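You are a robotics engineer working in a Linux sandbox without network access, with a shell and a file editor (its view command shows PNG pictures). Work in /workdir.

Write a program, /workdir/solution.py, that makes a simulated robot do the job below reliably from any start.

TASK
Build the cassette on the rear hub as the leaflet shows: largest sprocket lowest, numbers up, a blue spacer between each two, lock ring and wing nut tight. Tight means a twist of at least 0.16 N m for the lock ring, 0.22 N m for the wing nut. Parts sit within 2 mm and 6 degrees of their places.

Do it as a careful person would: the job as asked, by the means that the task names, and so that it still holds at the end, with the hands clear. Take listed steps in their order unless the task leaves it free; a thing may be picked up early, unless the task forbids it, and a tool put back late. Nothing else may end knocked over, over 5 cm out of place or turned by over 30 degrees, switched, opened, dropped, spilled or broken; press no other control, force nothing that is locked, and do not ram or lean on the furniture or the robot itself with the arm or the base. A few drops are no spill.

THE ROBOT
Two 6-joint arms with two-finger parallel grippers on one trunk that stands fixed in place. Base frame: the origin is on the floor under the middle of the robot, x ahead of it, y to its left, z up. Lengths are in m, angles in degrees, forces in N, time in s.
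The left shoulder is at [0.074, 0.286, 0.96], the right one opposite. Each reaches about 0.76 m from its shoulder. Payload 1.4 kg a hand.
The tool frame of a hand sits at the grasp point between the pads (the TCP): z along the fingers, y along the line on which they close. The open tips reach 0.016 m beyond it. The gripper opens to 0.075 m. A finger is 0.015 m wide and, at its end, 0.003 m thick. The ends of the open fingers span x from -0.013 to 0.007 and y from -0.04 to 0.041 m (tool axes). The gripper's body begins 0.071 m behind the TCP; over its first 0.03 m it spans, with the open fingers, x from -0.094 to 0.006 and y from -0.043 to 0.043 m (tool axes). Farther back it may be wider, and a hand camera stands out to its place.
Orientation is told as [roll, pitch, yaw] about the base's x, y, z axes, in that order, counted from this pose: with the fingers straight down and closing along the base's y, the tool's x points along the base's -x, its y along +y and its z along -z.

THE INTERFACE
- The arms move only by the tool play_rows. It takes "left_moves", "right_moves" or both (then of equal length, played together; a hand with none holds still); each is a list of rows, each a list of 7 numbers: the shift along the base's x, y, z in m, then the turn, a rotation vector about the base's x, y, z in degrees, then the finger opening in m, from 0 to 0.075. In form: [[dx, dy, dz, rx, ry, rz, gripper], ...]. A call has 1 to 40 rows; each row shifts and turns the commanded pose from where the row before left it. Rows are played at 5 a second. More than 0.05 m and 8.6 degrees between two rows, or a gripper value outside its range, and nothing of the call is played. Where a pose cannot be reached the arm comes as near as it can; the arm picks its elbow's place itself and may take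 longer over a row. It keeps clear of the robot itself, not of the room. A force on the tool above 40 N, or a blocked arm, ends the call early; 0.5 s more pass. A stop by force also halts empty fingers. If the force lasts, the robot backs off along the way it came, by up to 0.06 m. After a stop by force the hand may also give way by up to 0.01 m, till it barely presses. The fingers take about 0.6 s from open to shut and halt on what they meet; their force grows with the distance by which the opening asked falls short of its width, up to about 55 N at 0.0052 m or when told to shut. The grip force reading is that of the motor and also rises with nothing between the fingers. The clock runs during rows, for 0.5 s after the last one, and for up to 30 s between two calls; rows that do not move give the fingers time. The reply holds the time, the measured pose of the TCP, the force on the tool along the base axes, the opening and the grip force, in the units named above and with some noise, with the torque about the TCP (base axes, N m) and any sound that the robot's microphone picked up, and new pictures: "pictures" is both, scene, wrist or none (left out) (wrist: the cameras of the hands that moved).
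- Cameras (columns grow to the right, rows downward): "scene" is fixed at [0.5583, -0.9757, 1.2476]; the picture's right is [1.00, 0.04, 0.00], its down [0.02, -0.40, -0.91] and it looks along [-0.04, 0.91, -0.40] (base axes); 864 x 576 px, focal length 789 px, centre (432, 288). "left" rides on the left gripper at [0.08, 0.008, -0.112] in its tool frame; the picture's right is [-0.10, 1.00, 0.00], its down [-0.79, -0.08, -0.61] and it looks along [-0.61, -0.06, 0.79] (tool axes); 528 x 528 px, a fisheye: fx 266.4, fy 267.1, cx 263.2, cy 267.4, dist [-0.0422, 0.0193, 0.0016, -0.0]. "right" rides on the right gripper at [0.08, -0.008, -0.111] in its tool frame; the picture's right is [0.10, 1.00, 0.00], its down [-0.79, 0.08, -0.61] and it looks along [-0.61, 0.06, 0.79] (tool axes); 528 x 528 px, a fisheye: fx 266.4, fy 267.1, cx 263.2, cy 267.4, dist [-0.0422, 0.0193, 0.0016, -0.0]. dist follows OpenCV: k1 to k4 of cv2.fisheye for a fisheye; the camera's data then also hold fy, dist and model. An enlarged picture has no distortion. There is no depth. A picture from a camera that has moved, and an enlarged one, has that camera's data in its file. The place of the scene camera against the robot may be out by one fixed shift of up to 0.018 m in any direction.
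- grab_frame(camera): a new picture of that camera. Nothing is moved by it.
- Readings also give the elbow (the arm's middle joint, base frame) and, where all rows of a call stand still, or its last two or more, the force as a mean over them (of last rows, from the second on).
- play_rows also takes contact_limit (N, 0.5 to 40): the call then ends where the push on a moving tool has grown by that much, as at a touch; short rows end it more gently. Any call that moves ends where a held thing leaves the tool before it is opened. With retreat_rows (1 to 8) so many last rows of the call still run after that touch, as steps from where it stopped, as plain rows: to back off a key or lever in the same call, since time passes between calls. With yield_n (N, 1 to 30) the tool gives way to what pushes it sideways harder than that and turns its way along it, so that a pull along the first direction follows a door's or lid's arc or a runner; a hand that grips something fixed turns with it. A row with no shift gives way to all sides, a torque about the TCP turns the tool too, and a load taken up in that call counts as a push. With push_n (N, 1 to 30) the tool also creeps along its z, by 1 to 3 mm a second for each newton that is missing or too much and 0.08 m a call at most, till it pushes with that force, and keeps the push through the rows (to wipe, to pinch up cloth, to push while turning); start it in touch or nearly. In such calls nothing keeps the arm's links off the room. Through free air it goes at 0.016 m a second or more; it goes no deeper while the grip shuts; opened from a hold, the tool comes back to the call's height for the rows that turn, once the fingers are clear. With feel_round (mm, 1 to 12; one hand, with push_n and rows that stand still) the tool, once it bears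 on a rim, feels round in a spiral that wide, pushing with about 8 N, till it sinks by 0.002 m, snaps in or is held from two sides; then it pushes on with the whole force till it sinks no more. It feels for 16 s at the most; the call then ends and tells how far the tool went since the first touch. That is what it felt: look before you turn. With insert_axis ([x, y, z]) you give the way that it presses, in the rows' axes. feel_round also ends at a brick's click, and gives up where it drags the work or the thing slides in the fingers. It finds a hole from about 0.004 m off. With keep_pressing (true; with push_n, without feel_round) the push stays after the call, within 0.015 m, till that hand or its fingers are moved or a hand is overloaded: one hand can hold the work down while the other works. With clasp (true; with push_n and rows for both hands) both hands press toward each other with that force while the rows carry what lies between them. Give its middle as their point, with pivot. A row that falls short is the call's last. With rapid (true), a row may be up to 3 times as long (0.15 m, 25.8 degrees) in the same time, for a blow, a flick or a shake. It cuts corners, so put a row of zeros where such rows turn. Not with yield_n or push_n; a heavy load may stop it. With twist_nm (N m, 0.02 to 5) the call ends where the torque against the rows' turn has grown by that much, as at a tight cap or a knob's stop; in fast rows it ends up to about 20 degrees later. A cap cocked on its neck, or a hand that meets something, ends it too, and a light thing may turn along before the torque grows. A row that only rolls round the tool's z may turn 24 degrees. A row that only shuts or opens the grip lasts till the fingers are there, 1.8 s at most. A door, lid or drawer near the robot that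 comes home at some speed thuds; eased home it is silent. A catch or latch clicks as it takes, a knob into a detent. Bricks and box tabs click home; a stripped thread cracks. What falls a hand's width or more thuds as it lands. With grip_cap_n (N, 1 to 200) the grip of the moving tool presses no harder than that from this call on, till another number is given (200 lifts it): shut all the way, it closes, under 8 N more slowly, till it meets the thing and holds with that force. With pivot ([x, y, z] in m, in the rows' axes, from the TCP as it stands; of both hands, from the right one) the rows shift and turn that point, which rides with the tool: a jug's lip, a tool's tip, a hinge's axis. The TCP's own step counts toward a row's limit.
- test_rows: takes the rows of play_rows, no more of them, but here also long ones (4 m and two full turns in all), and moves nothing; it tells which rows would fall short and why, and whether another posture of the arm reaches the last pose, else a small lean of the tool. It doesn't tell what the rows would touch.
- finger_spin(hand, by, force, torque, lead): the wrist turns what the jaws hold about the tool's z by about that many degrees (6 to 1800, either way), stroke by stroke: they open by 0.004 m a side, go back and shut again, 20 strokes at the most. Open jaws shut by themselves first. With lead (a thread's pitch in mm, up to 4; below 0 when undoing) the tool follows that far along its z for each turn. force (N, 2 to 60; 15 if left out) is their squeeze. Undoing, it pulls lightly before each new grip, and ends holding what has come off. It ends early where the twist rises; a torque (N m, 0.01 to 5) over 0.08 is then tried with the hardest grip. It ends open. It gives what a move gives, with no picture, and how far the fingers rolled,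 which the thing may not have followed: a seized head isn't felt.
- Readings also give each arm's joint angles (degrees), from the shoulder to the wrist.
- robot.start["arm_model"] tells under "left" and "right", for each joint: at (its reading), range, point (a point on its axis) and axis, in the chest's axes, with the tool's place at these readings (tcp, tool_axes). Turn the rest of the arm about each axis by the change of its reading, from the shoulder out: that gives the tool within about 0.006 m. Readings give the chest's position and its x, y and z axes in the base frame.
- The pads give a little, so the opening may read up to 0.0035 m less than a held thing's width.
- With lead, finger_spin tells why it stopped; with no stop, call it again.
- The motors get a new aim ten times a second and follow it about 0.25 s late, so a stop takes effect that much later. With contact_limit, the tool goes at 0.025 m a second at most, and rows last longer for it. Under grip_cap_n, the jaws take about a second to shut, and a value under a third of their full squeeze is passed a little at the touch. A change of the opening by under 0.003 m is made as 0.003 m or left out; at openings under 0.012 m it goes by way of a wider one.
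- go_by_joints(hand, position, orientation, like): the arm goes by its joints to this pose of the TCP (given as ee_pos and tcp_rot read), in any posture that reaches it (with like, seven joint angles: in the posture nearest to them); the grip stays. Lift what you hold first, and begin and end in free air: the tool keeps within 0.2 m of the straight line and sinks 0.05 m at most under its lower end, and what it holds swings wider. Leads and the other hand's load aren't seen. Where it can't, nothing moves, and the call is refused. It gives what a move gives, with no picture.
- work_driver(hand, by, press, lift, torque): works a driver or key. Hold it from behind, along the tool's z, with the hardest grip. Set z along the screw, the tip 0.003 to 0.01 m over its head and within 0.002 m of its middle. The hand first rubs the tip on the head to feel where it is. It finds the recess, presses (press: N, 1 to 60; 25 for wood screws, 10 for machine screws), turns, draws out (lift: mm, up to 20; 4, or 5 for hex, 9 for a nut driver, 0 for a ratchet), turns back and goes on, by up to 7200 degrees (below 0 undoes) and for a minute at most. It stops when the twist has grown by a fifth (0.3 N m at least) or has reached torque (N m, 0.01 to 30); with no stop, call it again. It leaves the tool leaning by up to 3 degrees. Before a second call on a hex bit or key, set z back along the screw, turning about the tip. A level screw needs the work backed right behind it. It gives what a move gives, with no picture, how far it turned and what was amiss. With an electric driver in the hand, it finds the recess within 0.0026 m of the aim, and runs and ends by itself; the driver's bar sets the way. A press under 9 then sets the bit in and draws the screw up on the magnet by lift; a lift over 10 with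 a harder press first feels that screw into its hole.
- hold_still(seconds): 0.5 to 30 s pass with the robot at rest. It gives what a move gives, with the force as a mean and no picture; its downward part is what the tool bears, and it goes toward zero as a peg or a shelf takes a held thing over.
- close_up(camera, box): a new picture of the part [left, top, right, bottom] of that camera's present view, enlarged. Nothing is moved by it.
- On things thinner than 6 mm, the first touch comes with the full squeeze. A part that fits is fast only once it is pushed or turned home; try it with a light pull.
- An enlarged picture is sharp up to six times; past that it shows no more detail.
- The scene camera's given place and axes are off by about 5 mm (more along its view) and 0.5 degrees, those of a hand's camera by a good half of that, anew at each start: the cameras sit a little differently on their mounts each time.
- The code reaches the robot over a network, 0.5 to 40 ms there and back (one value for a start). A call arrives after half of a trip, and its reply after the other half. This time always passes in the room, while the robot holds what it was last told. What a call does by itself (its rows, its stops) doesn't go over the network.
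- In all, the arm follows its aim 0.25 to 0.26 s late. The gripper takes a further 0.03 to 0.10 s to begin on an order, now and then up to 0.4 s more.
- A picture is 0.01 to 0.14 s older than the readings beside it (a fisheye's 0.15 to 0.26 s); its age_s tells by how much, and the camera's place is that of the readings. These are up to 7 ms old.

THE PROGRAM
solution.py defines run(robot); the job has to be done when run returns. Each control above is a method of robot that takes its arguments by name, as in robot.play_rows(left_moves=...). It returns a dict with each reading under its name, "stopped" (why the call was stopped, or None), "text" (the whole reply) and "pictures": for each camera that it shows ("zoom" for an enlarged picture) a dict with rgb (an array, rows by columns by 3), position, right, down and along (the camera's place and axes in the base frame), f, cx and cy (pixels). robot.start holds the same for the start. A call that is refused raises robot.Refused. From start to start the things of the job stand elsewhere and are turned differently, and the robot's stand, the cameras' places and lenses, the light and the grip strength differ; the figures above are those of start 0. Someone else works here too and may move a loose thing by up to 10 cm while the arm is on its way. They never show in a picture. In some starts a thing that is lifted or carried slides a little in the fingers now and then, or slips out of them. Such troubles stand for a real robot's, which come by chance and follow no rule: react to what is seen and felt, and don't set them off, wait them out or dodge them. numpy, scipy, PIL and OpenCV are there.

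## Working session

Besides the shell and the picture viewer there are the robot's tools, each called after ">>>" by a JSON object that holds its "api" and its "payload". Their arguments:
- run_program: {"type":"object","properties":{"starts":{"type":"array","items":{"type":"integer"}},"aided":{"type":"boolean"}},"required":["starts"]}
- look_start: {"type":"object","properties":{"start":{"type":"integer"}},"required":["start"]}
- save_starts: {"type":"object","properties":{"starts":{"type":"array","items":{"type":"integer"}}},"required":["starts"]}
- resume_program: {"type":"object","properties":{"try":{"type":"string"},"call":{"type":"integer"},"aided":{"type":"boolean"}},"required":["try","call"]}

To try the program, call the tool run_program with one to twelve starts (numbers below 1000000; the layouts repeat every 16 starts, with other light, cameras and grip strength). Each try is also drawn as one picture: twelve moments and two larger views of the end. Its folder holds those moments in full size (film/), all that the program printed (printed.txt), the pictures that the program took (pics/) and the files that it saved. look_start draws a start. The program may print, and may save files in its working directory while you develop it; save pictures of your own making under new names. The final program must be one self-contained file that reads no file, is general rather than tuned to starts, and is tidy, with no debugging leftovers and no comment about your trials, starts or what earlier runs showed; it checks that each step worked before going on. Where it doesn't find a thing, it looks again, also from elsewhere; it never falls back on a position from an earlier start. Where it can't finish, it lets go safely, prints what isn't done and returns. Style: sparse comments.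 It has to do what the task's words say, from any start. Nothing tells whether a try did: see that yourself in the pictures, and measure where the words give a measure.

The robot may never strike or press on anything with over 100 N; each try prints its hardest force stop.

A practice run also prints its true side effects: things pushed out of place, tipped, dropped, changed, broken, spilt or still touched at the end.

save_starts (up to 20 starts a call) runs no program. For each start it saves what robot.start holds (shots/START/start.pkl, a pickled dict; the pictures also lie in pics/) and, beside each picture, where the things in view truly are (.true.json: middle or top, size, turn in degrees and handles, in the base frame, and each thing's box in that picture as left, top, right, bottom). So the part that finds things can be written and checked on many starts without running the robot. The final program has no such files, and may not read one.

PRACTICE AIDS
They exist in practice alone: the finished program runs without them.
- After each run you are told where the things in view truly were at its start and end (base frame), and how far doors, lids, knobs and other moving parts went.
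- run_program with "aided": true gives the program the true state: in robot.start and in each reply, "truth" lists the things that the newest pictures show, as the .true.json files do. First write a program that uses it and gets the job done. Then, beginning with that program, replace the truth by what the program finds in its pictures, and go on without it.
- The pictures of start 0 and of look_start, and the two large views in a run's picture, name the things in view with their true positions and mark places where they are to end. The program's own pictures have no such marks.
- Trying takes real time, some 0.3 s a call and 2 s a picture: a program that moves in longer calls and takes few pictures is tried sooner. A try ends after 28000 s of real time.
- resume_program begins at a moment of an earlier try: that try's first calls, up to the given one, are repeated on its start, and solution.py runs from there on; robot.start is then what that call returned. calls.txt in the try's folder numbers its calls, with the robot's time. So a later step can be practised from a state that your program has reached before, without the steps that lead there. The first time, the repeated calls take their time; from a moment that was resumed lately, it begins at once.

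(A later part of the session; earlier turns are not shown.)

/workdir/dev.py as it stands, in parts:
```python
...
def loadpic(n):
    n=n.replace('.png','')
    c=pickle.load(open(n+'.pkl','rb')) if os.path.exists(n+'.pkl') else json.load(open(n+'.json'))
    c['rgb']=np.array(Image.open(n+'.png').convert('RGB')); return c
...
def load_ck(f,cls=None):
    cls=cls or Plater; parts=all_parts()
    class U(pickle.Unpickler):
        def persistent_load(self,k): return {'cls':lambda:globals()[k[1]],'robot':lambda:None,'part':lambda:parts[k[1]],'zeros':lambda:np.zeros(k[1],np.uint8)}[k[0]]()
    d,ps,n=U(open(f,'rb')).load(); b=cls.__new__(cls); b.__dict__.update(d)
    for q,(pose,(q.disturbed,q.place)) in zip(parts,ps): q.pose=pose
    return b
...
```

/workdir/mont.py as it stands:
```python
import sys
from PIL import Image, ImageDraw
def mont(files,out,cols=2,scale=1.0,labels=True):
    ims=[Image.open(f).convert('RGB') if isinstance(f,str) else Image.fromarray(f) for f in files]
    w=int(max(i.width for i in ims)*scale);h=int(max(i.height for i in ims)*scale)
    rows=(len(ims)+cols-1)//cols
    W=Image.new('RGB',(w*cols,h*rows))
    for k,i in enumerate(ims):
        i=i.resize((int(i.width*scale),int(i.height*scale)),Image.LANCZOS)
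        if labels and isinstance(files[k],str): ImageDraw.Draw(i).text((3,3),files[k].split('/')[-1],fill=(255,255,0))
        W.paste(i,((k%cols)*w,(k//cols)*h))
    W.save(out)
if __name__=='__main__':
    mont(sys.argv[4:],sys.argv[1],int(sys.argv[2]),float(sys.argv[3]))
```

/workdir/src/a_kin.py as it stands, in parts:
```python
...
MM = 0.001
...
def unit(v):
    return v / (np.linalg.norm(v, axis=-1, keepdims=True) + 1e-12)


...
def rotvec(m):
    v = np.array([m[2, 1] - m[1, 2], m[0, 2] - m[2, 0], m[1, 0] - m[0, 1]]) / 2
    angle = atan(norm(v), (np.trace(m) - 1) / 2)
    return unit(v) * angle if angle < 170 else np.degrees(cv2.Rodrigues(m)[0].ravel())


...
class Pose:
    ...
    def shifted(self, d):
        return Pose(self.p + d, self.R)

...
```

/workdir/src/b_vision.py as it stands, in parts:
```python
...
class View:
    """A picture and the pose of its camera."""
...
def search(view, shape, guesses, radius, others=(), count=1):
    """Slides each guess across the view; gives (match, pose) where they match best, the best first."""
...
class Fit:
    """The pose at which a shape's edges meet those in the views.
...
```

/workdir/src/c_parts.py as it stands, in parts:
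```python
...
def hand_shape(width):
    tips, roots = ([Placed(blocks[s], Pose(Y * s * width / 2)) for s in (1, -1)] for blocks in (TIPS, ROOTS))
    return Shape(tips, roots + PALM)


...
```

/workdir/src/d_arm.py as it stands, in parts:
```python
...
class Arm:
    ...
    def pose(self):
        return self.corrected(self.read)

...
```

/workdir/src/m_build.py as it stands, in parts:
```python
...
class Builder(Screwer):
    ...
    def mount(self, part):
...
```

```bash
cd /workdir && cat src/i_fit.py src/j_wide.py src/k_screw.py src/m_build.py
```

```text
# ---------------------------------------------------------------- putting a part on the hub

def ramp(first, *legs):
    """Rows of numbers that run from one set to the next; a leg ends with its count of rows."""
    rows = [first]
    for *values, count in legs:
        rows += list(np.linspace(rows[-1], values, count + 1)[1:])
    return rows[1:]


class Fitter(Carrier):
    def pushing(self, pose, force):
        """Where to send the tool so that the part, held back at a pose, pushes with a force; both in the hub's frame."""
        return bent(self.arm.base, self.tool_for(pose), self.site.R @ force, self.site @ pose.p)

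    def hook(self, out, tilt, bias):
        """Dips one side of the bore past the mouth, draws it out against the wall there and levels it."""
        def tool(back, height, share, pull, press):
            pose = self.at(self.part.mouth + height * MM).shifted(bias - back * MM * out)
            return self.pushing(pose.turned(share * tilt * np.cross(out, Z)), pull * out - press * Z)

        self.arm.settle(tool(4, 6, 1, 0, 0), 1.2 * MM, 3 * MM, 3)
        self.arm.trace([tool(*row) for row in ramp(
            (4, 5, 1, 0, 0), (4, 0, 1, 0, 0, 2), (4, 0, 1, 0, 2, 3), (0, 0, 1, 0, 2, 3), (0, 0, 1, 2.5, 2, 3),
            (0, -1, 0.4, 2.5, 2, 4), (0, -2, 0, 1.5, 2, 3), (0, -4, 0, 0, 2, 4))])

    def press(self, height):
        """Presses the part down from a height, rocking it a little."""
        self.arm.trace([self.pushing(self.at(height).turned(rock * axis), -force * Z) for force, rock, axis in
                        [(2, 0, X), (3, 0, X)] + [(4, 1.2, axis) for axis in RING] + [(4, 0, X), (2, 0, X)]])

    def slide_on(self, sight, out, begun=False):
        """Gets the held part's bore over the mouth, unless it is there, and lowers it as far as the fingers have room."""
        arm, part, bias = self.arm, self.part, np.zeros(3)
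        under = self.hold.under if self.hold.by_faces else -(self.held.inv @ CORNER)[2]
        lowest = max(part.thread.start if part.thread else part.seat, self.floor(part.radius + MM) + under)
        deep, most = max(part.mouth - 2.5 * MM, lowest + 1.3 * MM), 3.5 if lowest > part.mouth - 4 * MM else 9

        def is_on(pose):
            return pose.p[2] < deep and pose.tilt < 5 or pose.p[2] < part.mouth - 5 * MM

        if not begun:
            arm.glide(self.tool_for(self.at(part.mouth + 0.011)))
            sight()
        for attempt in range(10):
            if attempt or not begun:
                self.hook(out, min(most + 1.5 * (attempt % 2), 7 + 2 * (attempt % 3)), bias)
            found = sight()
            if not is_on(found) and found.p[2] < part.mouth + (0.7 * MM if norm(found.p[:2]) < 1.2 * MM else -MM):
                self.press(found.p[2])
                found = sight()
            if is_on(found):
                arm.glide(self.tool_for(self.at(lowest + MM)), 0.3)
                arm.settle(arm.target, 3 * MM, 2 * MM, 3)
                return
            log('  MISS', attempt)
            bias = np.clip(0.7 * bias - 0.5 * found.p * [1, 1, 0], -2.5 * MM, 2.5 * MM)
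            arm.glide(self.tool_for(self.at(part.mouth + 8 * MM)), 0.15)
        raise Failed(f"the {part.name} does not go on")

    def set_on(self):
        """Lowers a threaded part level onto its thread."""
        arm, part = self.arm, self.part
        for attempt in range(6):
            arm.glide(self.tool_for(self.at(part.mouth + 8 * MM)))
            for _ in range(4):
                if norm(self.sight().p[:2]) < 0.8 * MM:
                    break
                arm.settle(self.tool_for(self.at(part.mouth + 5 * MM)), 0.7 * MM, 2 * MM, 3)
            arm.trace([self.pushing(self.at(part.mouth + height * MM), -press * Z)
                       for height, press in ramp((4, 0), (0, 0, 3), (0, 2.5, 4), (0, 1, 2))])
            found = self.sight()
            if found.p[2] < part.mouth + 1.3 * MM and norm(found.p[:2]) < 1.5 * MM:
                return
            log('  MISS', attempt)
        raise Failed(f"the {part.name} does not go on")

    def put_on(self):
        if self.part.name == "lock ring":
            self.set_on()
        else:
            self.slide_on(self.sight, unit(self.site.R.T @ (self.site.p - self.arm.base) * [1, 1, 0]))

    def let_go(self):
        arm = self.arm
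        arm.release(self.hold.opening)
        arm.withdraw(self.tool_for(self.at(ABOVE + 0.01)).p[2] - arm.target.p[2], 0.4)

    def observe(self, guesses, radius, turned=False):
        """The part's pose in the hub's frame, as the left camera sees it from its post, or None."""
        eye, arm, part, stack = self.arms["left"], self.arms["right"], self.part, self.stack()
        arm.rest()
        hub = self.watch()
        view = eye.close_up(hub @ np.vstack([HEAD, guesses[0] @ part.hull]), 0.01)
        hands = [eye.blind(), (hand_shape(arm.width), hub @ self.sites.get("right", self.hub).inv @ arm.pose)]
        guesses, others = [hub @ guess for guess in guesses], [*hands, (stack, hub)]
        toothed = isinstance(part, Sprocket)
        fit = None if turned and toothed else locate([view], part.shape, guesses, radius, (4, 4, 4), others, tries=5)
        if toothed and (turned or fit.score < 0.8):
            starts = [turn for guess in (guesses if turned else [fit.pose]) for turn in part.turned(guess, apart=2.5 * MM)]
            other = part.find([view], starts, radius, 4, others)
            other.pose = part.nearest(other.pose, guesses[0])
            fit = other if turned or other.score > fit.score + 0.06 else fit
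        under = locate([view], stack, [hub], 4 * MM, (0.01, 0.01, 0.3), [*hands, (part.shape, fit.pose)], rise=0.002 * MM)
        log('  eye', '%.2f %.2f' % (fit.score, under.score), brief(under.pose.inv @ fit.pose), 'hub', (hub.inv @ under.pose).p * 1000, arm.force)
        return under.pose.inv @ fit.pose if fit.score > GOOD and part.has_colour(view, fit.pose) else None

    def on_axis(self, pose, camera=None):
        """The pose slid toward the hub's axis along the line of sight, as far as that may be out."""
        eye = self.arms["left"]
        ray = unit(pose.p - (self.hub_by_readings.inv @ (eye.read @ eye.mount).p if camera is None else camera))
        return pose.shifted(ray * np.clip(-(pose.p[:2] @ ray[:2]) / (ray[:2] @ ray[:2]), -4 * MM, 4 * MM))


# ---------------------------------------------------------------- plates wider than the jaws

class Plater(Fitter):
    """A finger in its bore keeps a plate off the freehub, so it is hung there and taken again by its faces."""

    def hanging(self, turn, tilt=None):
        """The plate as it hangs on the axle or leans on the stack, low side toward a turn in the hub's frame."""
        tilt = tilt or np.degrees(np.arcsin(np.clip(-self.floor(0.03) / (self.part.radius + 9 * MM), 0, sin(47.5))))
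        return flat(6 * MM * heading(turn) - 0.13 * MM * tilt * Z, self.yaw).turned(tilt * heading(turn + 90))

    def plan_side(self):
        """The way, in the hub's frame, that the hand which takes the hanging part is to point."""
        arm, part = self.arms["right"], self.part
        ahead = azimuth(self.hub.p - arm.base) - self.hub.yaw
        if not is_wide(part):
            return (ahead + azimuth(self.hub.p - self.arms["left"].base) - self.hub.yaw) / 2
        choices = [([self.hub @ pose @ face_hold(part, turn - self.yaw).tool
                     for pose in (self.hanging(turn), flat(0 * Z, self.yaw))], 0.03, turn)
                   for turn in ahead + np.arange(-20, 51, 5)]
        turn = easiest(arm, Room(self.table, [], []), choices)[1]
        if turn is None:
            raise Failed("the right hand cannot lie level at the hub")
        return turn

    def hang(self):
        arm, side = self.arm, self.plan_side()
        goal = self.at(self.hold.under + (3 + 12 * sin(self.slant)) * MM).shifted(5.5 * MM * heading(side))
        arm.glide(self.tool_for(goal.shifted(8 * MM * Z)))
        self.sight()
        arm.settle(self.tool_for(goal), 1.2 * MM)
        self.let_go()
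        self.slant = 0.0
        return self.hanging(side)

    def follow_plate(self):
        """The pose, in the hub's frame, of the plate that the right hand holds by its faces."""
        self.arm.rest()
        guess = self.site.inv @ self.arm.pose @ self.held
        found = self.observe([guess], 6 * MM) or self.observe(
            [guess.turned(tilt * axis) for axis in RING for tilt in (0, 3, 6, 9)], 0.012, turned=True)
        if found is None:
            raise Failed(f"the {self.part.name} is not in the fingers")
        self.held, turn = self.arm.pose.inv @ self.site @ found, (guess.inv @ found).yaw
        if abs(turn) > 5:
            self.hold.tool = flat(0 * Z, -turn) @ self.hold.tool
            self.choose_yaw(found)
        return found

    def is_engaged(self, pose):
        return pose.p[2] < -2.3 * MM and pose.tilt < 14 and norm(self.on_axis(pose).p[:2]) < 1.5 * MM

    def choose_yaw(self, pose):
        """Chooses the turn in which the plate is to go on."""
        easy = None if self.is_engaged(pose) else self.onto_hub(self.arm, pose, self.hold)[1]
        self.yaw = easy[0] if easy else pose.yaw - wrap(pose.yaw, SPLINE) * bool(self.part.period)

    def take_by_faces(self, pose):
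        arm = self.arm = self.arms["right"]
        part, room = self.part, Room(self.table, [], [])
        holds = [face_hold(part, turn) for turn in range(0, 360, 5)]
        for share in (0.6, -0.3):
            hold = easiest(arm, room, [([self.site @ pose @ h.tool], 0.03, h) for h in holds
                                       if (pose @ h.tool).R[2, 2] < 0.08 - share * sin(pose.tilt)])[1]
            if hold:
                break
        else:
            raise Failed(f"the {part.name} hangs out of reach")
        self.hold, self.slant = hold, 0.0
        self.choose_yaw(pose)

        def back(distance):
            return self.site @ pose @ hold.tool @ Pose(-distance * Z)

        arm.grip(0.024)
        self.loose = [self.hub @ pose @ part.hull]
        self.go(arm, back(0.075))
        self.loose = []
        for radius, distance in ((0.015 if "right" in self.sites else 0.03, 0.035), (6 * MM, 0)):
            self.see_site(arm.close_up(self.site @ HEAD, radius + 0.01), radius, self.site @ pose)
            arm.settle(back(distance), 2.5 * MM, 3 * MM)
        arm.grip(0, hold.force)
        log('  w %.1f' % (arm.width * 1000))
        self.held = arm.pose.inv @ self.site @ pose
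        arm.load = self.held @ part.hull

    def outward(self):
        """From the plate toward the hand that holds it by its faces."""
        return -unit((self.at(0) @ self.hold.tool).R[:, 2] * [1, 1, 0])

    def level(self):
        """Levels the plate, turns it to the splines and lifts it off the freehub's top; tells if it went on instead."""
        arm, found = self.arm, self.follow_plate()
        for left in range(int(max(found.tilt / 14, abs((self.at(0).inv @ found).yaw) / 25)) + 1, -1, -1):
            if self.is_engaged(found):
                self.choose_yaw(found)
                arm.glide(self.tool_for(self.at(found.p[2])), 0.3)
                return True
            sent, clear = self.site.inv @ arm.target @ self.held, self.at(0.012).shifted(3 * MM * self.outward())
            if left:
                arm.follow([self.tool_for(between(sent, clear, t / left)) for t in (0.5, 1)], 0.6)
                found = self.follow_plate()
        arm.settle(self.tool_for(clear), 4 * MM, 3 * MM, patience=4)
        if self.follow_plate().p[2] < 2 * MM:
            raise Failed(f"the {self.part.name} is caught on the freehub")
        return False

    def draw_out(self):
        arm = self.arm
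        arm.release(self.hold.opening)
        arm.glide(arm.target @ Pose(-0.065 * Z), 0.3)

    def lay_on(self, pose):
        self.take_by_faces(pose)
        begun = self.level()
        self.slide_on(self.follow_plate, self.outward(), begun)
        self.follow_plate()
        self.draw_out()


# ---------------------------------------------------------------- threads

class Screwer(Plater):
    def plan_strokes(self):
        """The arm and lean for the longest strokes, and how the hand points at their ends, in the hub's frame."""
        part, best = self.part, (0,)
        for arm, lean in itertools.product(self.arms.values(), range(10, 61, 5)):
            ahead, tool, half = azimuth(self.hub.p - arm.base) - self.hub.yaw, cross_hold(part, 0, lean).tool, 0
            while half < 95 and all(arm.reach(self.hub @ flat(part.thread.start * Z, ahead + way * (half + 5)) @ tool)[1] > 4
                                    for way in (1, -1)):
                half += 5
            gain = 2 * half if part.period < 180 else 90 * ((2 * half - 5) // 90) + half / 5
            if gain > 30:
                best = max(best, (gain - lean / 2 + 30, arm, lean, ahead + half, ahead - half), key=lambda b: b[0])
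        if not best[0]:
            raise Failed(f"no arm can turn the {part.name}")
        return best[1:]

    def see_on_thread(self, pose, radius):
        """Looks between the open fingers at the part on its thread; gives its pose in the hub's frame."""
        arm, part = self.arm, self.part
        view = arm.close_up(self.site @ np.vstack([HEAD, pose @ part.hull]), radius)
        self.see_site(view, radius, self.site @ pose)
        guesses = [self.site @ turn for turn in part.turned(pose, 25)]
        fit = locate([view], part.shape, guesses, 3 * MM, (2, 2, 5), [arm.blind(), (self.stack(), self.site)])
        found = self.on_axis(self.site.inv @ part.nearest(fit.pose, self.site @ pose), self.site.inv @ view.pose.p)
        log('  thread', '%.2f' % fit.score, brief(found))
        if fit.score < 0.4 or not self.is_on_thread(found):
            raise Failed(f"the {part.name} is not on its thread")
        return flat(found.p[2] * Z, found.yaw)

    def is_on_thread(self, pose):
        return norm(pose.p[:2]) < 1.8 * MM and pose.tilt < 5 and pose.p[2] < self.part.thread.start + 1.2 * MM

    def twist(self, pose, angle, rate, limit, press=0.0):
        """Turns the gripped part clockwise; gives how far the fingers went, and whether the twist stopped them."""
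        arm, before, pitch = self.arm, self.arm.read, self.part.thread.pitch
        rows = ramp((0, 0), (0, press, 3 * bool(press)), (angle, press, int(angle / rate) + 1), (angle, 0, 2 * bool(press)))
        arm.trace([self.pushing(flat(pose.p - a / 360 * pitch * Z, pose.yaw - a), -force * Z) for a, force in rows],
                  twist_nm=limit)
        turned = -wrap(Pose(R=arm.read.R @ before.R.T).yaw + angle / 2) + angle / 2
        log('  twist', '%.0f of %.0f' % (turned, angle), arm.stopped, arm.force, arm.torque, 'w %.1f' % (arm.width * 1000))
        return turned, "torque" in (arm.stopped or "")

    def has_caught(self, pose):
        """Whether the gripped part is still on its thread; if it has come off, it is put on again."""
        self.arm.load, self.yaw, self.slant = self.held @ self.part.hull, pose.yaw, 0.0
        found = self.on_axis(self.sight(7 * MM), self.site.inv @ (self.arm.pose @ self.arm.mount).p)
        log('  CAUGHT', self.is_on_thread(found), brief(found))
        if not self.is_on_thread(found):
            self.put_on()
        return self.is_on_thread(found)

    def screw(self, pose):
        """Runs the part down its thread stroke by stroke and tightens it; gives its pose in the hub's frame."""
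        part, (_, pitch, tight) = self.part, self.part.thread
        self.arm, lean, first, last = self.plan_strokes()
        arm, opening, stops, pointing, run_down = self.arm, 2 * part.shape.radius + 0.024, 0, None, 0
        log('STROKES', arm.name, lean, first - last)

        def tool(turn, grip=0):
            return self.site @ flat(pose.p, turn - grip) @ cross_hold(part, grip, lean).tool

        arm.grip(opening)
        self.loose = [self.hub @ pose @ part.hull]
        self.make_room(arm, [tool(turn) for turn in np.linspace(first, last, 5)])
        self.go(arm, tool(first).shifted(0.03 * Z))
        self.loose = []
        pose = self.see_on_thread(pose, 0.012 if arm.name in self.sites else 0.03)
        arm.glide(tool(first))
        for _ in range(60):
            start = first - (first - pose.yaw) % 90 if part.period == 180 else first
            if stops:
                start = start - 90 if start - 90 > last + 30 else start
            grip = int(round(start - pose.yaw)) % 360 if part.period == 180 else 0
            arm.follow([tool(turn, grip) for turn in np.linspace(pointing or first, start, 12)])
            pose = self.see_on_thread(pose, 5 * MM)
            pose = pose if part.period == 180 else flat(pose.p, start)
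            self.hold = cross_hold(part, grip, lean)
            self.held, angle = self.hold.tool.inv, start - last
            loose = run_down < 200 and pose.p[2] > part.thread.start - 1.8 * MM
            arm.settle(self.tool_for(pose), 1.3 * MM, 1.8 * MM, 3)
            arm.grip(0, 45 if stops else 22)
            rate, limit = (1.5, tight + 0.14) if stops else (7, 0.15)
            turned, stopped = self.twist(pose, angle, rate, limit, 3.0 * loose)
            pointing, pose = start - turned, flat(pose.p - turned / 360 * pitch * Z, pose.yaw - turned)
            run_down = run_down + turned if not loose or self.has_caught(pose) else 0
            arm.release(opening)
            stops = stops + 1 if stopped else 0
            if stops > 2 and pose.p[2] < part.seat + 1.2 * MM:
                arm.glide(arm.target.shifted(ABOVE * Z))
                return pose
        raise Failed(f"the {part.name} does not get tight")


# ---------------------------------------------------------------- the job

class Builder(Screwer):
    """delivered: whether the part has been on its way to the hub. expected: its pose there."""

    delivered, expected = False, None

    def fetch(self):
        """Takes the part from where it lies and lets it go on the hub; gives the pose that it should have there."""
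        part = self.part
        for self.give in (0, 6 * MM, 14 * MM):
            if self.plan():
                break
            if self.move_within_reach():
                return None
        else:
            self.lose_sight()
            raise Stuck(f"no arm can bring the {part.name} to the hub")
        log('=====', part.name, self.arm.name, 'lean %.0f' % np.degrees(np.arccos(-self.hold.tool.R[2, 2])), 'yaw', self.yaw, 'slant', self.slant)
        self.pick()
        self.delivered = True
        self.bring()
        if is_wide(part) or self.slant:
            return self.hang()
        self.put_on()
        self.let_go()
        return self.at(part.thread.start if part.thread else part.seat)

    def places_to_look(self):
        """Sets of poses that the part may have on the hub, the likeliest first."""
        part = self.part
        if self.expected:
            yield [self.expected]
        if part.thread:
            yield [turn for z in (part.seat, part.thread.start) for turn in part.turned(flat(z * Z), apart=2.5 * MM)]
        for first, last in ((-50, 50), (50, 180), (180, 310)) if not part.mouth else ():
            side, tilts = self.plan_side(), np.arange(4, min(self.hanging(0).tilt + 13, 53), 5)
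            yield [self.hanging(side + turn, tilt) for tilt in tilts[::-1] for turn in np.arange(first, last, 260 / tilt)]
        yield [flat(z * Z, self.yaw).turned(10 * axis) for z in np.linspace(part.seat, part.mouth, 5) for axis in (0 * Z, *RING)]

    def inspect(self):
        """The part's pose in the hub's frame, or None if it is not on the hub."""
        for guesses in self.places_to_look():
            found = self.observe(guesses, 7 * MM, turned=True)
            if found and self.on_axis(found).p[2] > self.part.seat - 2 * MM:
                return found
        return None

    def search_bench(self):
        near, self.last_seen = self.last_seen, None
        self.survey([part for part in self.to_do if part.pose is None], near)

    def advance(self):
        """Takes the next step with the part; tells whether it is in its place."""
        part = self.part
        if part.pose is not None:
            self.expected = self.fetch()
            return False
        found = self.inspect() if self.delivered else None
        if found is None:
            log('NOT ON HUB')
            self.search_bench()
            return False
        centred = self.on_axis(found)
        log('SEAT', part.name, brief(centred.shifted(-part.seat * Z)))
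        if part.thread and self.is_on_thread(centred):
            centred = self.screw(flat(centred.p[2] * Z, centred.yaw))
        elif part.thread or abs(centred.p[2] - part.seat) > 1.3 * MM or centred.tilt > 3.5:
            self.expected = found
            if is_wide(part):
                self.lay_on(found)
                self.expected = self.at(part.seat)
            else:
                part.pose = self.hub @ found
            return False
        part.place = flat(part.seat * Z, centred.yaw)
        return True

    def free_hand(self):
        """Lets go of whatever is held, where that does no harm, and draws back."""
        arm = self.arm
        if arm is None:
            return
        arm.rest_aim()
        if len(arm.load):
            self.last_seen = arm.pose.p
        if len(arm.load) and self.hold.by_faces:
            return self.draw_out()
        if len(arm.load) and arm.width > self.hold.width - 8 * MM:
            at = self.site.inv @ arm.pose @ self.held
            if at.p[2] > AXLE_TOP + 5 * MM or norm(at.p[:2]) > 0.02:
                return self.put_down(self.source)
        arm.release(max(arm.opening, self.hold.opening))
        arm.withdraw(ABOVE, 0.3)

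    def mount(self, part):
        self.part, self.expected, self.delivered, self.tried, failures, clear = part, None, False, [], 0, True
        for _ in range(30):
            try:
                if not clear:
                    self.free_hand()
                    if self.delivered:
                        self.check_hub()
                    clear = True
                if self.advance():
                    self.built.append(part)
                    return
            except Failed as trouble:
                log('TROUBLE', trouble)
                failures, clear = failures + trouble.weight, False
                if failures > 11:
                    raise
        raise Failed(f"the {part.name} does not stay in its place")

    def stand_back(self):
        for move in (self.free_hand, *[functools.partial(self.park, arm) for arm in self.arms.values()]):
            try:
                move()
            except Failed as trouble:
                print("Cannot stand back:", trouble)


def run(robot):
    builder = Builder(robot)
    try:
        builder.survey(builder.parts)
        for part in builder.parts:
            builder.mount(part)
        print("The cassette is built.")
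    except Exception as trouble:
        print(f"Stopped: {trouble}. Not done:", ", ".join(part.name for part in builder.to_do))
    builder.stand_back()
```

```bash
cd /workdir && cat dev.py devhead.py mk.sh exp/e21.py; ls runs | tail -30; ls runs/048_start439 | head -30
```

```text
"""offline helpers"""
import os,glob,json,pickle,sys,time
import numpy as np, cv2
from PIL import Image
_src=''.join(open(f).read() for f in sorted(glob.glob('/workdir/src/[a-x]_*.py')))
exec(compile(_src,'solution_src','exec'))
from mont import mont
np.set_printoptions(precision=2,suppress=True,linewidth=170)
def loadpic(n):
    n=n.replace('.png','')
    c=pickle.load(open(n+'.pkl','rb')) if os.path.exists(n+'.pkl') else json.load(open(n+'.json'))
    c['rgb']=np.array(Image.open(n+'.png').convert('RGB')); return c
def loadview(n):
    c=loadpic(n); return View(c,camera_pose(c))
def overlay(view,items,k=2,gamma=1.0,crop=None):
    im=(255*(view.rgb/255.)**gamma).astype(np.uint8)
    im=cv2.resize(im,None,fx=k,fy=k,interpolation=cv2.INTER_CUBIC); al=[]
    for it in items:
        shape,pose=it[:2]; others=it[2] if len(it)>2 else ()
        _,px,n,o=shape.edges(view,pose,others); al.append(px)
        for p,oo in zip(px,o):
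            cv2.circle(im,tuple(int(round(x*16)) for x in (p+0.5)*k-0.5),12,(255,0,0) if oo else (0,200,0),-1,cv2.LINE_AA,4)
    if crop and len(np.vstack(al)):
        px=np.vstack(al)*k; c=(px.max(0)+px.min(0))/2; h=np.ptp(px,axis=0).max()*0.58+6
        M=np.array([[crop/2/h,0,crop/2-c[0]*crop/2/h],[0,crop/2/h,crop/2-c[1]*crop/2/h]])
        im=cv2.warpAffine(im,M,(crop,crop),flags=cv2.INTER_AREA)
    return im
def truth(i):
    T={}
    for c in ['scene','left','right']:
        for t in json.load(open(f'/workdir/shots/{i}/pics/000_{c}.true.json'))['things']:
            T[(t['name'],tuple(t['centre']))]=t
    return list(T.values())
def groups(items,sh,span=5,rq=0.5):
    """items: (view,pose[,others]); prints radial/height residual for each circle or silhouette of the model"""
    G={}
    for it in items:
        v,pose=it[:2]
        P,px,n,o=sh.edges(v,pose,it[2] if len(it)>2 else ())
        off,st=edge_peaks(cv2.GaussianBlur(v.rgb.astype(np.float32),(0,0),0.8),px,n,span)
        b=(st/(1+(off/(.7*span))**2)**2).argmax(1); r=np.arange(len(P)); m=off[r,b]; s=st[r,b]
        gr,gz=[((v.project(pose@(P+MM*d))-px)*n).sum(1) for d in (unit(P*[1,1,0]),Z)]
        lv=np.array(sorted({round(x*1000,2) for bb in sh.bodies if hasattr(bb,'low') for x in (bb.low,bb.high)}))
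        for p,*row in zip(P*1000,gr,gz,m,s):
            z=round(p[2],2) if len(lv) and abs(lv-p[2]).min()<1e-3 else 999
            G.setdefault((z,round(np.hypot(*p[:2])/rq)*rq),[]).append(row)
    for k in sorted(G):
        A=np.array(G[k]); ok=A[:,3]>.3
        if len(A)<15*len(items)/4 : continue
        if ok.sum()<10: print(k,'n',len(A),'not seen'); continue
        B=A[ok]; w=np.ones(len(B))
        for _ in range(10):
            x=np.linalg.solve((B[:,:2].T*w)@B[:,:2]+np.eye(2)*3,(B[:,:2].T*w)@B[:,2]); e=B[:,2]-B[:,:2]@x; w=1/(1+(e/.8)**2)**2
        print(k,'n',len(A),'seen %.2f'%(np.sum(abs(e)<1)/len(A)),'dr %.2f dz %.2f'%tuple(x))
class Up(pickle.Unpickler):
    def persistent_load(self,k): return globals()[k[1]] if k[0]=='cls' else k[1]
def records(run):
    u=Up(open(run+'/rec.pkl','rb')); out=[]
    while True:
        try: out.append(u.load())
        except (EOFError,pickle.UnpicklingError): return out
def fat(run,d):
    v=View.__new__(View); v.__dict__.update(d); v.rgb=np.array(Image.open(picfiles(run)[d["rgb"]-1]).convert('RGB')); v.smooth=cv2.GaussianBlur(v.rgb.astype(np.float32),(0,0),.8); return v
def brief(p): return '%s yaw %.1f tilt %s'%(p.p*1000,p.yaw,rotvec(swing(Z,p.R[:,2]))[:2])
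def picfiles(run): return sorted((f for f in glob.glob(run+'/pics/*_zoom.png') if not os.path.basename(f).startswith('000_')),key=lambda f:int(os.path.basename(f).split('_')[0]))
def cells014(st):
    run=f'runs/014_start{st}'; R=records(run); out=[]
    for f in picfiles(run):
        c=json.load(open(f[:-3]+'json'))
        for r in R:
            if abs(c['f']-r['view']['focal'][0])<.01 and abs(c['cx']-r['view']['centre'][0])<.01 and norm(r['view']['pose'].p-c['position'])<.02:
                d=dict(r['view']); d['rgb']=picfiles(run).index(f)+1; out.append((fat(run,d),r['cell'],r['blind']))
    return out
def log(*a): print(*a)
def record(*a,**k): pass
def offline(run,cls=None,name='state.pkl'):
    d=pickle.load(open(run+'/'+name,'rb')); cls=cls or Carrier
    class R: pass
    st=pickle.load(open('/workdir/shots/0/start.pkl','rb')); r=R(); r.start=st; b=cls(r)
    for p,x in zip(b.parts,d['parts']): p.pose=None if x is None else Pose(*x)
    b.hub=Pose(*d['hub'])
    for n,a in b.arms.items():
        e=d['arms'][n]; a.base=e['base']; a.offset=e['offset']; a.mount=Pose(*e['mount']); a.read=Pose(*e['read']); a.aim=Pose(*e['aim'])
    return b
def rehome(v,hub):
    w=View.__new__(View); w.__dict__.update(v.__dict__); w.pose=hub.inv@v.pose; return w
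def polarity(items,sh,span=3):
    """residual (px) against the brightness step along the normal"""
    M=[]
    for it in items:
        v,pose=it[:2]; P,px,n,o=sh.edges(v,pose,it[2] if len(it)>2 else ())
        off,st=edge_peaks(v.smooth,px,n,span); b=(st/(1+(off/2)**2)**2).argmax(1); r=np.arange(len(P)); m=off[r,b]; s=st[r,b]
        a,c=[sample(v.smooth,(px+(m+d)[:,None]*n)[None])[0].mean(1) for d in (-2.5,2.5)]
        M.append(np.c_[m,a,c,o][(s>.6)&(abs(m)<2)])
    M=np.vstack(M); d=np.log((M[:,2]+5)/(M[:,1]+5))
    for lo,hi in ((-9,-1.2),(-1.2,-.6),(-.6,-.2),(.2,.6),(.6,1.2),(1.2,9)):
        k=(d>lo)&(d<hi)&(M[:,3]>0)
        if k.sum()>20: print('  outside/inside log ratio',lo,hi,'n',k.sum(),'median %.2f'%np.median(M[k,0]))
Prism.bevel=0.0

def pics(run,ks,S=500,g=.6,cols=3,flip=True):
    F=picfiles(run); ims=[]
    for k in ks:
        im=(255*(np.array(Image.open(F[k-1 if k>0 else k]).convert('RGB'))/255.)**g).astype(np.uint8)
        im=cv2.resize((im[::-1,::-1] if flip else im).copy(),(S,S),interpolation=cv2.INTER_AREA); cv2.putText(im,'p%d'%k,(4,16),0,.55,(255,255,0),2); ims.append(im)
    mont(ims,'/tmp/m.png',min(cols,len(ims)),1)
def pairs(run,ks,where='seated'):
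    R=[r for r in records(run) if r['tag']=='locate' and r['where'].startswith(where)]; out=[]
    for k in ks:
        a=[r for r in R if r['views'][0]['rgb']==k]; hub=[r for r in a if len(r['shape'].solids)>len(r['shape'].bodies)][-1]; own=[r for r in a if len(r['shape'].solids)==len(r['shape'].bodies)][-1]
        out.append((rehome(fat(run,own['views'][0]),hub['pose']),hub['pose'].inv@own['pose'],[(hub['shape'],Pose())]))
    rays=[unit(p.p-v.pose.p) for v,p,_ in out]; I=[np.eye(3)-np.outer(r,r) for r in rays]; t=np.linalg.solve(sum(I),sum(i@o[1].p for i,o in zip(I,out)))
    print('tri',t*1e3,'scale',[round(norm(t-v.pose.p)/norm(q.p-v.pose.p),3) for v,q,_ in out],'miss %.2f'%(norm(I[0]@(out[0][1].p-t))*1e3))
    return out,Pose(t,out[0][1].R)
def load_ck(f,cls=None):
    cls=cls or Plater; parts=all_parts()
    class U(pickle.Unpickler):
        def persistent_load(self,k): return {'cls':lambda:globals()[k[1]],'robot':lambda:None,'part':lambda:parts[k[1]],'zeros':lambda:np.zeros(k[1],np.uint8)}[k[0]]()
    d,ps,n=U(open(f,'rb')).load(); b=cls.__new__(cls); b.__dict__.update(d)
    for q,(pose,(q.disturbed,q.place)) in zip(parts,ps): q.pose=pose
    return b
def synthetic(i,rng=None,cls=None,noise=.008):
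    """a Builder with true poses (small parts from a survey state of the same or any layout, via the right board)"""
    st=pickle.load(open(f'/workdir/shots/{i}/start.pkl','rb'))
    class R: start=st
    b=(cls or Builder)(R); T=truth(i); j=lambda: rng.normal(size=3)*[noise,noise,noise/3] if rng else 0
    hub=[t for t in T if 'hub' in t['name']][0]; b.hub=flat(np.array([*hub['centre'][:2],.89])+j(),hub['yaw'])
    words={32:'thirty-two',28:'twenty-eight',24:'twenty-four',21:'twenty-one',18:'eighteen',16:'sixteen',14:'fourteen'}
    sp=[t for t in T if t['name']=='spacer']; d=j()
    for p in b.parts[:15]:
        c=[t for t in T if (words.get(getattr(p,'teeth',0),'guard') in t['name'])] if p.name!='spacer' else sp[-1:]
        if p.name=='spacer': sp=sp[:-1]
        if c: p.pose=flat(np.array([*c[0]['centre'][:2],c[0]['foot_top_z'][0]])+d+(b.hub.p[2]-.89)*Z,c[0]['yaw'])
    ref=offline('/workdir/runs/017_start4',Builder); A=np.array([ref.parts[k].pose.p for k in (7,9,11,13)]); B=np.array([b.parts[k].pose.p for k in (7,9,11,13)])
    yaw=azimuth(B[1]-B[0])-azimuth(A[1]-A[0]); M=flat(B.mean(0),yaw)@Pose(-A.mean(0))
    for k in range(15,20): q=M@ref.parts[k].pose; b.parts[k].pose=flat(q.p,q.yaw)
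    return b


# ---- dev helpers
import pickle, io, sys, base64, zlib, time, traceback
np.set_printoptions(precision=2, suppress=True, linewidth=200)
T0 = time.time(); LIMIT = 9600; _known = {}; _first = {}
_log = open('log.txt', 'w'); _pics = {}; _keepalive = []
class Counting:
    def __init__(self, robot): self.__dict__.update(r=robot, n=0, k=0, clock=0, start=robot.start, Refused=robot.Refused, last=None)
    def __getattr__(self, name):
        f = getattr(self.r, name)
        def call(**k):
            if time.time() - T0 > LIMIT and not _keepalive: _keepalive.append(1); raise RuntimeError('out of real time')
            self.n += 1; r = f(**k); self.clock = r.get('clock', self.clock); self.last = r
            for p in (r.get('pictures') or {}).values(): self.k += 1; _pics[id(p['rgb'])] = (self.k, p['rgb'])
            for old in list(_pics)[:-30]: del _pics[old]
            for t in r.get('truth') or []:
                c = np.array(t['centre']); known = _known.setdefault(t['name'], [])
                if (c[2] < .785 or 'hub' in t['name']) and not any(norm(c - k) < .005 for k in known):
                    if self.clock > 50 and not any(abs(c[2] - .763) < .003 and _first.get(t['name'], 0) < (7 if t['name'] == 'spacer' else 1) for _ in [0]): log('TRUTH', t['name'], c * 1000, t.get('yaw'))
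                    known.append(c); _first[t['name']] = _first.get(t['name'], 0) + 1
            if r.get('stopped'): log('   STOPPED', name, r['stopped'])
            if 'ound' in r.get('text', '') and 'sound' in r.get('text', '').lower(): log('   SOUND', [l for l in r['text'].split('\n') if 'sound' in l.lower()])
            return r
        return call
ROBOT = None
def log(*a): print('[p%d %.1fs]' % (ROBOT.k, ROBOT.clock) if ROBOT else '', *a, file=_log, flush=True)
def brief(p): return '%s yaw %.1f tilt %s' % (p.p * 1000, p.yaw, rotvec(swing(Z, p.R[:, 2]))[:2])
class Pk(pickle.Pickler):
    def persistent_id(self, o):
        if isinstance(o, type) and globals().get(o.__name__) is o: return ('cls', o.__name__)
        if isinstance(o, Counting): return ('robot', 0)
        if isinstance(o, np.ndarray) and o.ndim == 3 and o.dtype == np.uint8: return ('pic', _pics.get(id(o), (0,))[0])
_recf = open('rec.pkl', 'wb'); _rec = Pk(_recf)
def record(tag, **k):
    d = dict(tag=tag, n=ROBOT.n, **k); _rec.dump(d); _recf.flush()
_locate = locate
def locate(views, shape, guess, *a, **k):
    f = _locate(views, shape, guess, *a, **k)
    fr = sys._getframe(1); record('locate', where=fr.f_code.co_name + '<' + fr.f_back.f_code.co_name, views=[slim(v) for v in views], shape=shape, guess=guess, a=a, k=k, pose=f.pose, score=f.score)
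    return f
def slim(v):
    d = dict(v.__dict__); d['rgb'] = _pics.get(id(v.rgb), (0,))[0]; d.pop('smooth'); return d
def dev_start(robot):
    global ROBOT
    ROBOT = Counting(robot); return ROBOT
def true_pose(robot, name):
    t = [t for t in robot.start['truth'] if name in t['name']][0]
    return flat([*t['centre'][:2], t['foot_top_z'][0]], t['yaw'])
def state(b):
    for p in b.parts: log('   ', p.name, brief(p.pose) if p.pose is not None else None)
    log('    hub', brief(b.hub) if b.hub is not None else None, [a.offset[3:] for a in b.arms.values()])
def dump_state(b, name='state.pkl'):
    d = dict(parts=[None if p.pose is None else (p.pose.p, p.pose.R) for p in b.parts], hub=None if b.hub is None else (b.hub.p, b.hub.R), built=len(b.built),
             arms={n: dict(base=a.base, offset=a.offset, tilt_info=a.tilt_info, tilt_sum=a.tilt_sum, mount=(a.mount.p, a.mount.R), given=(a.given_mount.p, a.given_mount.R), mount_score=a.mount_score,
                           lens={k: v for k, v in a.lens.items() if k != 'rgb'}, read=(a.read.p, a.read.R), aim=(a.aim.p, a.aim.R), opening=a.opening, width=a.width) for n, a in b.arms.items()}, n=ROBOT.n)
    pickle.dump(d, open(name, 'wb'))
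DEV_EYE = False
class Ck(pickle.Pickler):
    def persistent_id(self, o):
        if isinstance(o, type) and globals().get(o.__name__) is o: return ('cls', o.__name__)
        if isinstance(o, Counting): return ('robot', 0)
        if isinstance(o, Part): return ('part', self.parts.index(o))
        if isinstance(o, np.ndarray) and o.ndim == 3 and o.dtype == np.uint8: return ('zeros', o.shape)
def checkpoint(b, tag):
    f = io.BytesIO(); p = Ck(f); p.parts = b.parts
    p.dump((b.__dict__, [(q.pose, (q.disturbed, q.place)) for q in b.parts], ROBOT.n))
    open('ck_%d_%s.pkl' % (ROBOT.n, tag.replace(' ', '')), 'wb').write(f.getvalue()); log('CK', ROBOT.n, tag)
def restore(cls, data=None):
    best = None
    for k, c in enumerate([data] if data else [base64.b64decode(c) for c in CK]):
        parts = all_parts()
        class U(pickle.Unpickler):
            def persistent_load(self, k): return {'cls': lambda: globals()[k[1]], 'robot': lambda: ROBOT, 'part': lambda: parts[k[1]], 'zeros': lambda: np.zeros(k[1], np.uint8)}[k[0]]()
        d, ps, n = U(io.BytesIO(c)).load()
        e = sum(norm(a.read.p - ROBOT.start[h + '_ee_pos']) for h, a in d['arms'].items())
        if best is None or e < best[0]: best = e, d, ps, n, parts
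    e, d, ps, n, parts = best
    b = cls(RealStart(d)); b.__dict__.update(d)
    for q, (pose, (q.disturbed, q.place)) in zip(parts, ps): q.pose = pose
    ROBOT.n = n; ROBOT.k = int('zoom' in (ROBOT.start.get('pictures') or {})); ROBOT.clock = ROBOT.start.get('clock', 0)
    return b
class RealStart:
    def __init__(self, d):
        self.start = dict(ROBOT.start, pictures={h: a.lens for h, a in d['arms'].items()})
        self.start.setdefault('chest position', np.zeros(3)); self.start.setdefault('chest axes', np.eye(3))
        for h in HANDS:
            for k, v in (('_tcp_rot', [0, 0, 0]), ('_ee_pos', [.3, 0, 1]), ('_width', .07), ('_wrist_force', [0] * 3), ('_wrist_torque', [0] * 3)): self.start.setdefault(h + k, v)
CK = []
def layout(robot):
    L = {0: [0.65, 0.346], 1: [0.581, 0.41], 2: [0.584, 0.533], 3: [0.591, 0.484], 4: [0.491, 0.475], 5: [0.568, 0.498], 6: [0.583, 0.476], 7: [0.429, 0.489], 8: [0.501, 0.504], 9: [0.562, 0.437], 10: [0.589, 0.382], 11: [0.495, 0.427], 12: [0.565, 0.408], 13: [0.599, 0.39], 14: [0.563, 0.388], 15: [0.517, 0.523]}
    g = [t for t in robot.start['truth'] if 'guard' in t['name']][0]['centre'][:2]
    return min(L, key=lambda k: norm(np.subtract(L[k], g)))
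#!/bin/sh
# mk.sh exp.py [checkpoint files] : build an experiment solution
cd /workdir; cat src/[a-x]_*.py devhead.py "$1" > solution.py; shift
for f in "$@"; do echo "CK.append('$(base64 -w0 $f)')" >> solution.py; done
python3 -c "import ast;ast.parse(open('solution.py').read())"
def run(robot):
    robot=dev_start(robot); b=restore(Builder) if CK else Builder(robot)
    try:
        if b.hub is None: b.survey(b.parts)
        for p in b.parts[len(b.built):UPTO]:
            checkpoint(b,'p%d'%len(b.built))
            b.mount(p)
        checkpoint(b,'p%d'%len(b.built))
    except Exception: log(traceback.format_exc())
    log('RESULT',len(b.built))
    b.stand_back()
UPTO=20
046_start404
046_start405
046_start407
046_start408
046_start409
046_start410
046_start413
046_start414
047_start416
047_start417
047_start419
047_start421
047_start422
047_start423
047_start424
047_start426
047_start427
047_start428
047_start429
047_start431
048_start432
048_start434
048_start437
048_start438
048_start439
048_start440
048_start445
048_start448
048_start453
048_start455
calls.txt
ck_139_q.pkl
ck_96_p0.pkl
film
film.png
log.txt
pics
printed.txt
rec.pkl
solution.py
```

```bash
cd /workdir && cat > /tmp/f.py <<'E'
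from dev import *
for run in sorted(glob.glob('runs/04[4-8]_*')):
    ck=sorted(glob.glob(run+'/ck_*.pkl'),key=lambda f:int(f.split('ck_')[1].split('_')[0]))
    if not ck: continue
    try: b=load_ck(ck[0],Builder)
    except Exception as e: print(run,e); continue
    s=run[5:]
    for n,a in b.arms.items():
        d=a.given_mount@a.mount.inv
        s+='  | %.2f %s %s'%(a.mount_score,d.p*1000,rotvec(d.R))
    print(s)
E
timeout 500 python3 - < /tmp/f.py
```

```text
044_start320  | 0.67 [ 2.78 -0.71  0.03] [ 0.01  0.   -0.01]  | 0.62 [-4.73 -1.99  3.03] [-0.  0.  0.]
044_start321  | 0.66 [-3.38  0.96  5.51] [ 0.01  0.   -0.01]  | 0.69 [ 0.69 -2.56 -2.85] [ 0.  0. -0.]
044_start322  | 0.67 [ 1.78 -1.87 -3.43] [ 0.  0. -0.]  | 0.66 [-3.67  0.12 -2.8 ] [-0.  0.  0.]
044_start325  | 0.72 [ 6.82 -0.66 -3.31] [ 0.  0. -0.]  | 0.69 [ 2.54 -0.04 -7.05] [-0.01  0.    0.01]
044_start326  | 0.67 [-2.39 -2.25  3.35] [-0.  0.  0.]  | 0.69 [ 2.01 -0.8  -7.18] [ 0.  0. -0.]
044_start327  | 0.71 [ 0.83  1.66 -1.25] [ 0.  0. -0.]  | 0.65 [-4.01  1.06  0.53] [-0.01  0.    0.01]
044_start328  | 0.68 [ 2.44  3.57 -1.77] [-0.  0. -0.]  | 0.64 [ 2.92  1.36 -4.39] [-0.  0.  0.]
044_start329  | 0.61 [-1.41 -0.56  1.14] [0. 0. 0.]  | 0.64 [-0.7  -1.27 -4.95] [-0.01  0.    0.01]
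045_start336  | 0.68 [-1.37  0.5   5.33] [-0.  0. -0.]  | 0.69 [ 4.06  4.33 -3.32] [-0.  0.  0.]
045_start337  | 0.65 [ 0.99  1.36 -2.35] [ 0.    0.   -0.01]  | 0.60 [-0.5  -1.46 -1.42] [-0.  0.  0.]
045_start338  | 0.72 [ 0.11  3.43 -1.69] [ 0.  0. -0.]  | 0.65 [ 1.89 -0.78 -1.78] [-0.  0.  0.]
045_start341  | 0.69 [7.68 3.67 1.2 ] [ 0.    0.   -0.01]  | 0.61 [ 2.52 -1.6  -4.36] [-0.  0.  0.]
045_start342  | 0.71 [ 5.01  3.32 -5.33] [ 0.  0. -0.]  | 0.66 [-0.14 -3.88 -2.56] [-0.  0.  0.]
045_start343  | 0.69 [ 2.45  0.31 -3.52] [ 0.  0. -0.]  | 0.67 [ 1.11  0.95 -2.5 ] [ 0.  0. -0.]
045_start344  | 0.68 [ 1.73  0.73 -2.19] [ 0.  0. -0.]  | 0.58 [ 0.43 -3.07 -4.58] [ 0.  0. -0.]
045_start345  | 0.61 [-0.11 -0.21 -1.42] [ 0.  0. -0.]  | 0.67 [ 2.72 -0.72 -0.71] [-0.  0.  0.]
047_start416  | 0.70 [-1.64  0.38  3.88] [-0.  0.  0.]  | 0.67 [ 4.59  0.17 -3.88] [ 0.  0. -0.]
047_start417  | 0.68 [ 5.77 -0.28 -1.11] [-0.  0. -0.]  | 0.68 [ 0.3  -1.85 -4.55] [-0.    0.    0.01]
047_start419  | 0.57 [ 2.17  0.46 -2.4 ] [ 0.01  0.   -0.01]  | 0.75 [ 3.09 -0.39 -5.23] [-0.01  0.    0.01]
047_start421  | 0.61 [ 1.36  2.87 -0.82] [ 0.  0. -0.]  | 0.70 [ 2.69  0.27 -6.3 ] [ 0.  0. -0.]
047_start422  | 0.68 [ 3.79 -1.78  0.34] [ 0.  0. -0.]  | 0.48 [-1.26 -2.56 -0.4 ] [-0.  0.  0.]
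047_start423  | 0.70 [ 5.25  0.23 -5.3 ] [ 0.  0. -0.]  | 0.69 [ 0.13 -0.51 -2.06] [-0.    0.    0.01]
047_start424  | 0.60 [ 3.96  1.79 -4.25] [ 0.01  0.   -0.01]  | 0.68 [ 0.27 -3.3  -3.5 ] [0. 0. 0.]
047_start426  | 0.65 [ 3.03  0.2  -0.48] [ 0.  0. -0.]  | 0.66 [ 0.87  2.25 -3.06] [ 0.  0. -0.]
047_start427  | 0.69 [-0.21 -0.5  -0.03] [-0.  0.  0.]  | 0.59 [ 1.69  1.14 -5.6 ] [-0.01  0.    0.  ]
047_start428  | 0.63 [ 2.35 -2.18  2.8 ] [-0.  0.  0.]  | 0.57 [-2.51  1.05 -1.91] [-0.01  0.    0.01]
047_start429  | 0.66 [2.13 0.13 1.51] [-0.  0.  0.]  | 0.66 [ 0.37 -1.52 -4.19] [-0.  0.  0.]
047_start431  | 0.63 [ 3.55  0.39 -0.72] [-0.  0.  0.]  | 0.59 [ 3.67 -0.1  -3.54] [-0.  0.  0.]
048_start432  | 0.68 [ 4.03 -0.41 -5.81] [ 0.  0. -0.]  | 0.69 [-2.6   0.09 -0.02] [ 0.  0. -0.]
048_start434  | 0.74 [ 4.43  3.03 -4.39] [-0.  0.  0.]  | 0.59 [ 1.01 -1.83 -2.83] [-0.    0.    0.01]
048_start437  | 0.65 [ 1.79  2.89 -0.21] [ 0.  0. -0.]  | 0.56 [ 0.14 -1.16 -2.33] [-0.  0.  0.]
048_start438  | 0.67 [ 4.84 -0.12 -4.44] [ 0.  0. -0.]  | 0.66 [-0.89 -0.27 -3.51] [-0.01  0.    0.01]
048_start439  | 0.68 [-0.83  0.53  2.8 ] [-0.  0.  0.]  | 0.38 [ 1.24 -2.78  7.35] [-0.  0.  0.]
048_start440  | 0.65 [0.17 0.19 2.56] [ 0.    0.   -0.01]  | 0.57 [ 2.36 -2.77 -1.16] [-0.01  0.    0.01]
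048_start445  | 0.67 [-0.78  0.28  5.61] [-0.  0.  0.]  | 0.66 [ 4.79 -0.21 -4.47] [-0.01  0.    0.01]
048_start448  | 0.69 [2.98 1.44 0.41] [-0.  0.  0.]  | 0.65 [0.26 0.46 0.38] [ 0.  0. -0.]
048_start453  | 0.69 [-0.83 -2.69  1.94] [ 0.  0. -0.]  | 0.66 [-1.58 -0.42 -4.26] [-0.  0.  0.]
048_start455  | 0.68 [ 1.48  2.52 -4.15] [-0.  0.  0.]  | 0.68 [ 1.08  0.32 -2.  ] [ 0.  0. -0.]
```

```bash
cd /workdir && head -12 runs/048_start439/calls.txt | cut -c1-260; ls runs/048_start439/pics | head -8; cat runs/048_start439/pics/$(ls runs/048_start439/pics | grep zoom.json | head -1); grep -n "close_up" runs/048_start439/calls.txt | head -50 | cut -c1-150
```

```text
1 2.2 s play_rows
2 3.4 s play_rows
3 4.1 s play_rows
4 4.1 s close_up
5 5.4 s play_rows
6 6.2 s play_rows
7 6.2 s close_up
8 6.8 s close_up
9 7.3 s close_up
10 7.8 s close_up
11 8.2 s close_up
12 8.6 s close_up
000_left.json
000_left.png
000_right.json
000_right.png
000_scene.json
000_scene.png
004_zoom.json
004_zoom.png
{"position": [0.1931, 0.3623, 1.1172], "right": [-0.3483, 0.9373, 0.0171], "down": [0.6606, 0.2324, 0.714], "along": [0.6652, 0.2599, -0.7], "f": 1050.0, "cx": 264.6, "cy": 360.0, "age_s": 0.176}4:4 4.1 s close_up
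7:7 6.2 s close_up
8:8 6.8 s close_up
9:9 7.3 s close_up
10:10 7.8 s close_up
11:11 8.2 s close_up
12:12 8.6 s close_up
13:13 8.7 s close_up
14:14 9.2 s close_up
17:17 12.4 s close_up
18:18 12.7 s close_up
19:19 13.0 s close_up
20:20 13.2 s close_up
24:24 17.5 s close_up
25:25 17.8 s close_up
26:26 18.0 s close_up
27:27 18.3 s close_up
28:28 18.5 s close_up
29:29 18.6 s close_up
33:33 22.2 s close_up
34:34 22.5 s close_up
35:35 22.8 s close_up
36:36 23.0 s close_up
37:37 23.3 s close_up
41:41 28.3 s close_up
44:44 30.2 s close_up
45:45 30.4 s close_up
46:46 30.8 s close_up
47:47 31.0 s close_up
48:48 31.3 s close_up
49:49 31.5 s close_up
50:50 31.6 s close_up
51:51 31.7 s close_up
52:52 31.8 s close_up
53:53 32.0 s close_up
54:54 32.1 s close_up
55:55 32.2 s close_up
56:56 32.4 s close_up
57:57 32.7 s close_up
61:61 36.7 s close_up
64:64 38.5 s close_up
65:65 38.8 s close_up
66:66 39.2 s close_up
67:67 39.5 s close_up
68:68 39.8 s close_up
69:69 40.1 s close_up
73:73 45.0 s close_up
76:76 47.1 s close_up
77:77 47.2 s close_up
78:78 47.4 s close_up
```

```bash
cd /workdir && cat > /tmp/cal.py <<'E'
from dev import *
def cals():
    out=[]
    for run in sorted(glob.glob('runs/04[78]_*')):
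        ck=sorted(glob.glob(run+'/ck_*.pkl'),key=lambda f:int(f.split('ck_')[1].split('_')[0]))
        b=load_ck(ck[0],Builder)
        C=[l.split() for l in open(run+'/calls.txt')][:int(ck[0].split('ck_')[1].split('_')[0])]
        for i in range(1,len(C)-3):
            if C[i][3]=='close_up' and C[i-1][3]=='play_rows' and C[i+1][3]=='play_rows':
                f=run+'/pics/%03d_zoom'%int(C[i][0]); c=loadpic(f)
                if not 950<c['f']<1200: continue
                n='left' if c['position'][1]>0.0 else 'right'
                out.append((run[5:],n,C[i][0],View(c,b.arms[n].given_mount)))
    return out
E
cat > /tmp/f.py <<'E'
exec(open('/tmp/cal.py').read())
shape=hand_shape(0.04); pose=Pose()
for run,n,k,view in cals():
    t=time.time()
    start = search(view, shape, [pose], 0.009)[0][1]
    fit = Fit([view], shape, pose, [0.005] * 3 + [0.02] * 3, spans=(5, 3, 2, 2), start=start)
    ray=unit(pose.p-view.pose.p)
    fits=[Fit([view], shape, pose, [0.005] * 3 + [0.02] * 3, spans=(5, 3, 2, 2), start=s) for m,s in search(view, shape, [pose.shifted(ray*d*MM) for d in range(-9,10,3)], 0.009)]
    f2=max(fits,key=lambda f:f.score)
    print(run,n,k,'%.2f'%fit.score,fit.pose.p*1000,'%.2f'%fit.swell,'| %.2f'%f2.score,f2.pose.p*1000,'%.2f'%f2.swell,np.array([f.score for f in fits]),'%.1fs'%(time.time()-t))
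E
timeout 550 python3 - < /tmp/f.py
```

```text
Traceback (most recent call last):
  File "<stdin>", line 3, in <module>
  File "<string>", line 10, in cals
  File "/workdir/dev.py", line 11, in loadpic
    c=pickle.load(open(n+'.pkl','rb')) if os.path.exists(n+'.pkl') else json.load(open(n+'.json'))
                                                                                  ~~~~^^^^^^^^^^^
FileNotFoundError: [Errno 2] No such file or directory: 'runs/047_start416/pics/004_zoom.json'
```

```bash
cd /workdir && ls runs/047_start416/pics | head -12; ls runs/047_start416/pics | wc -l; ls runs/048_start439/pics | wc -l; head -8 runs/047_start416/calls.txt; df -h /workdir | tail -1
```

```text
000_left.json
000_left.png
000_right.json
000_right.png
000_scene.json
000_scene.png
005_zoom.json
005_zoom.png
008_zoom.json
008_zoom.png
009_zoom.json
009_zoom.png
1422
284
1 3.3 s play_rows
2 4.5 s play_rows
3 5.2 s play_rows
4 5.2 s close_up
5 6.4 s play_rows
6 7.2 s play_rows
7 7.2 s close_up
8 8.0 s close_up
/dev/vda        252G  4.2G   77G   6% /
```

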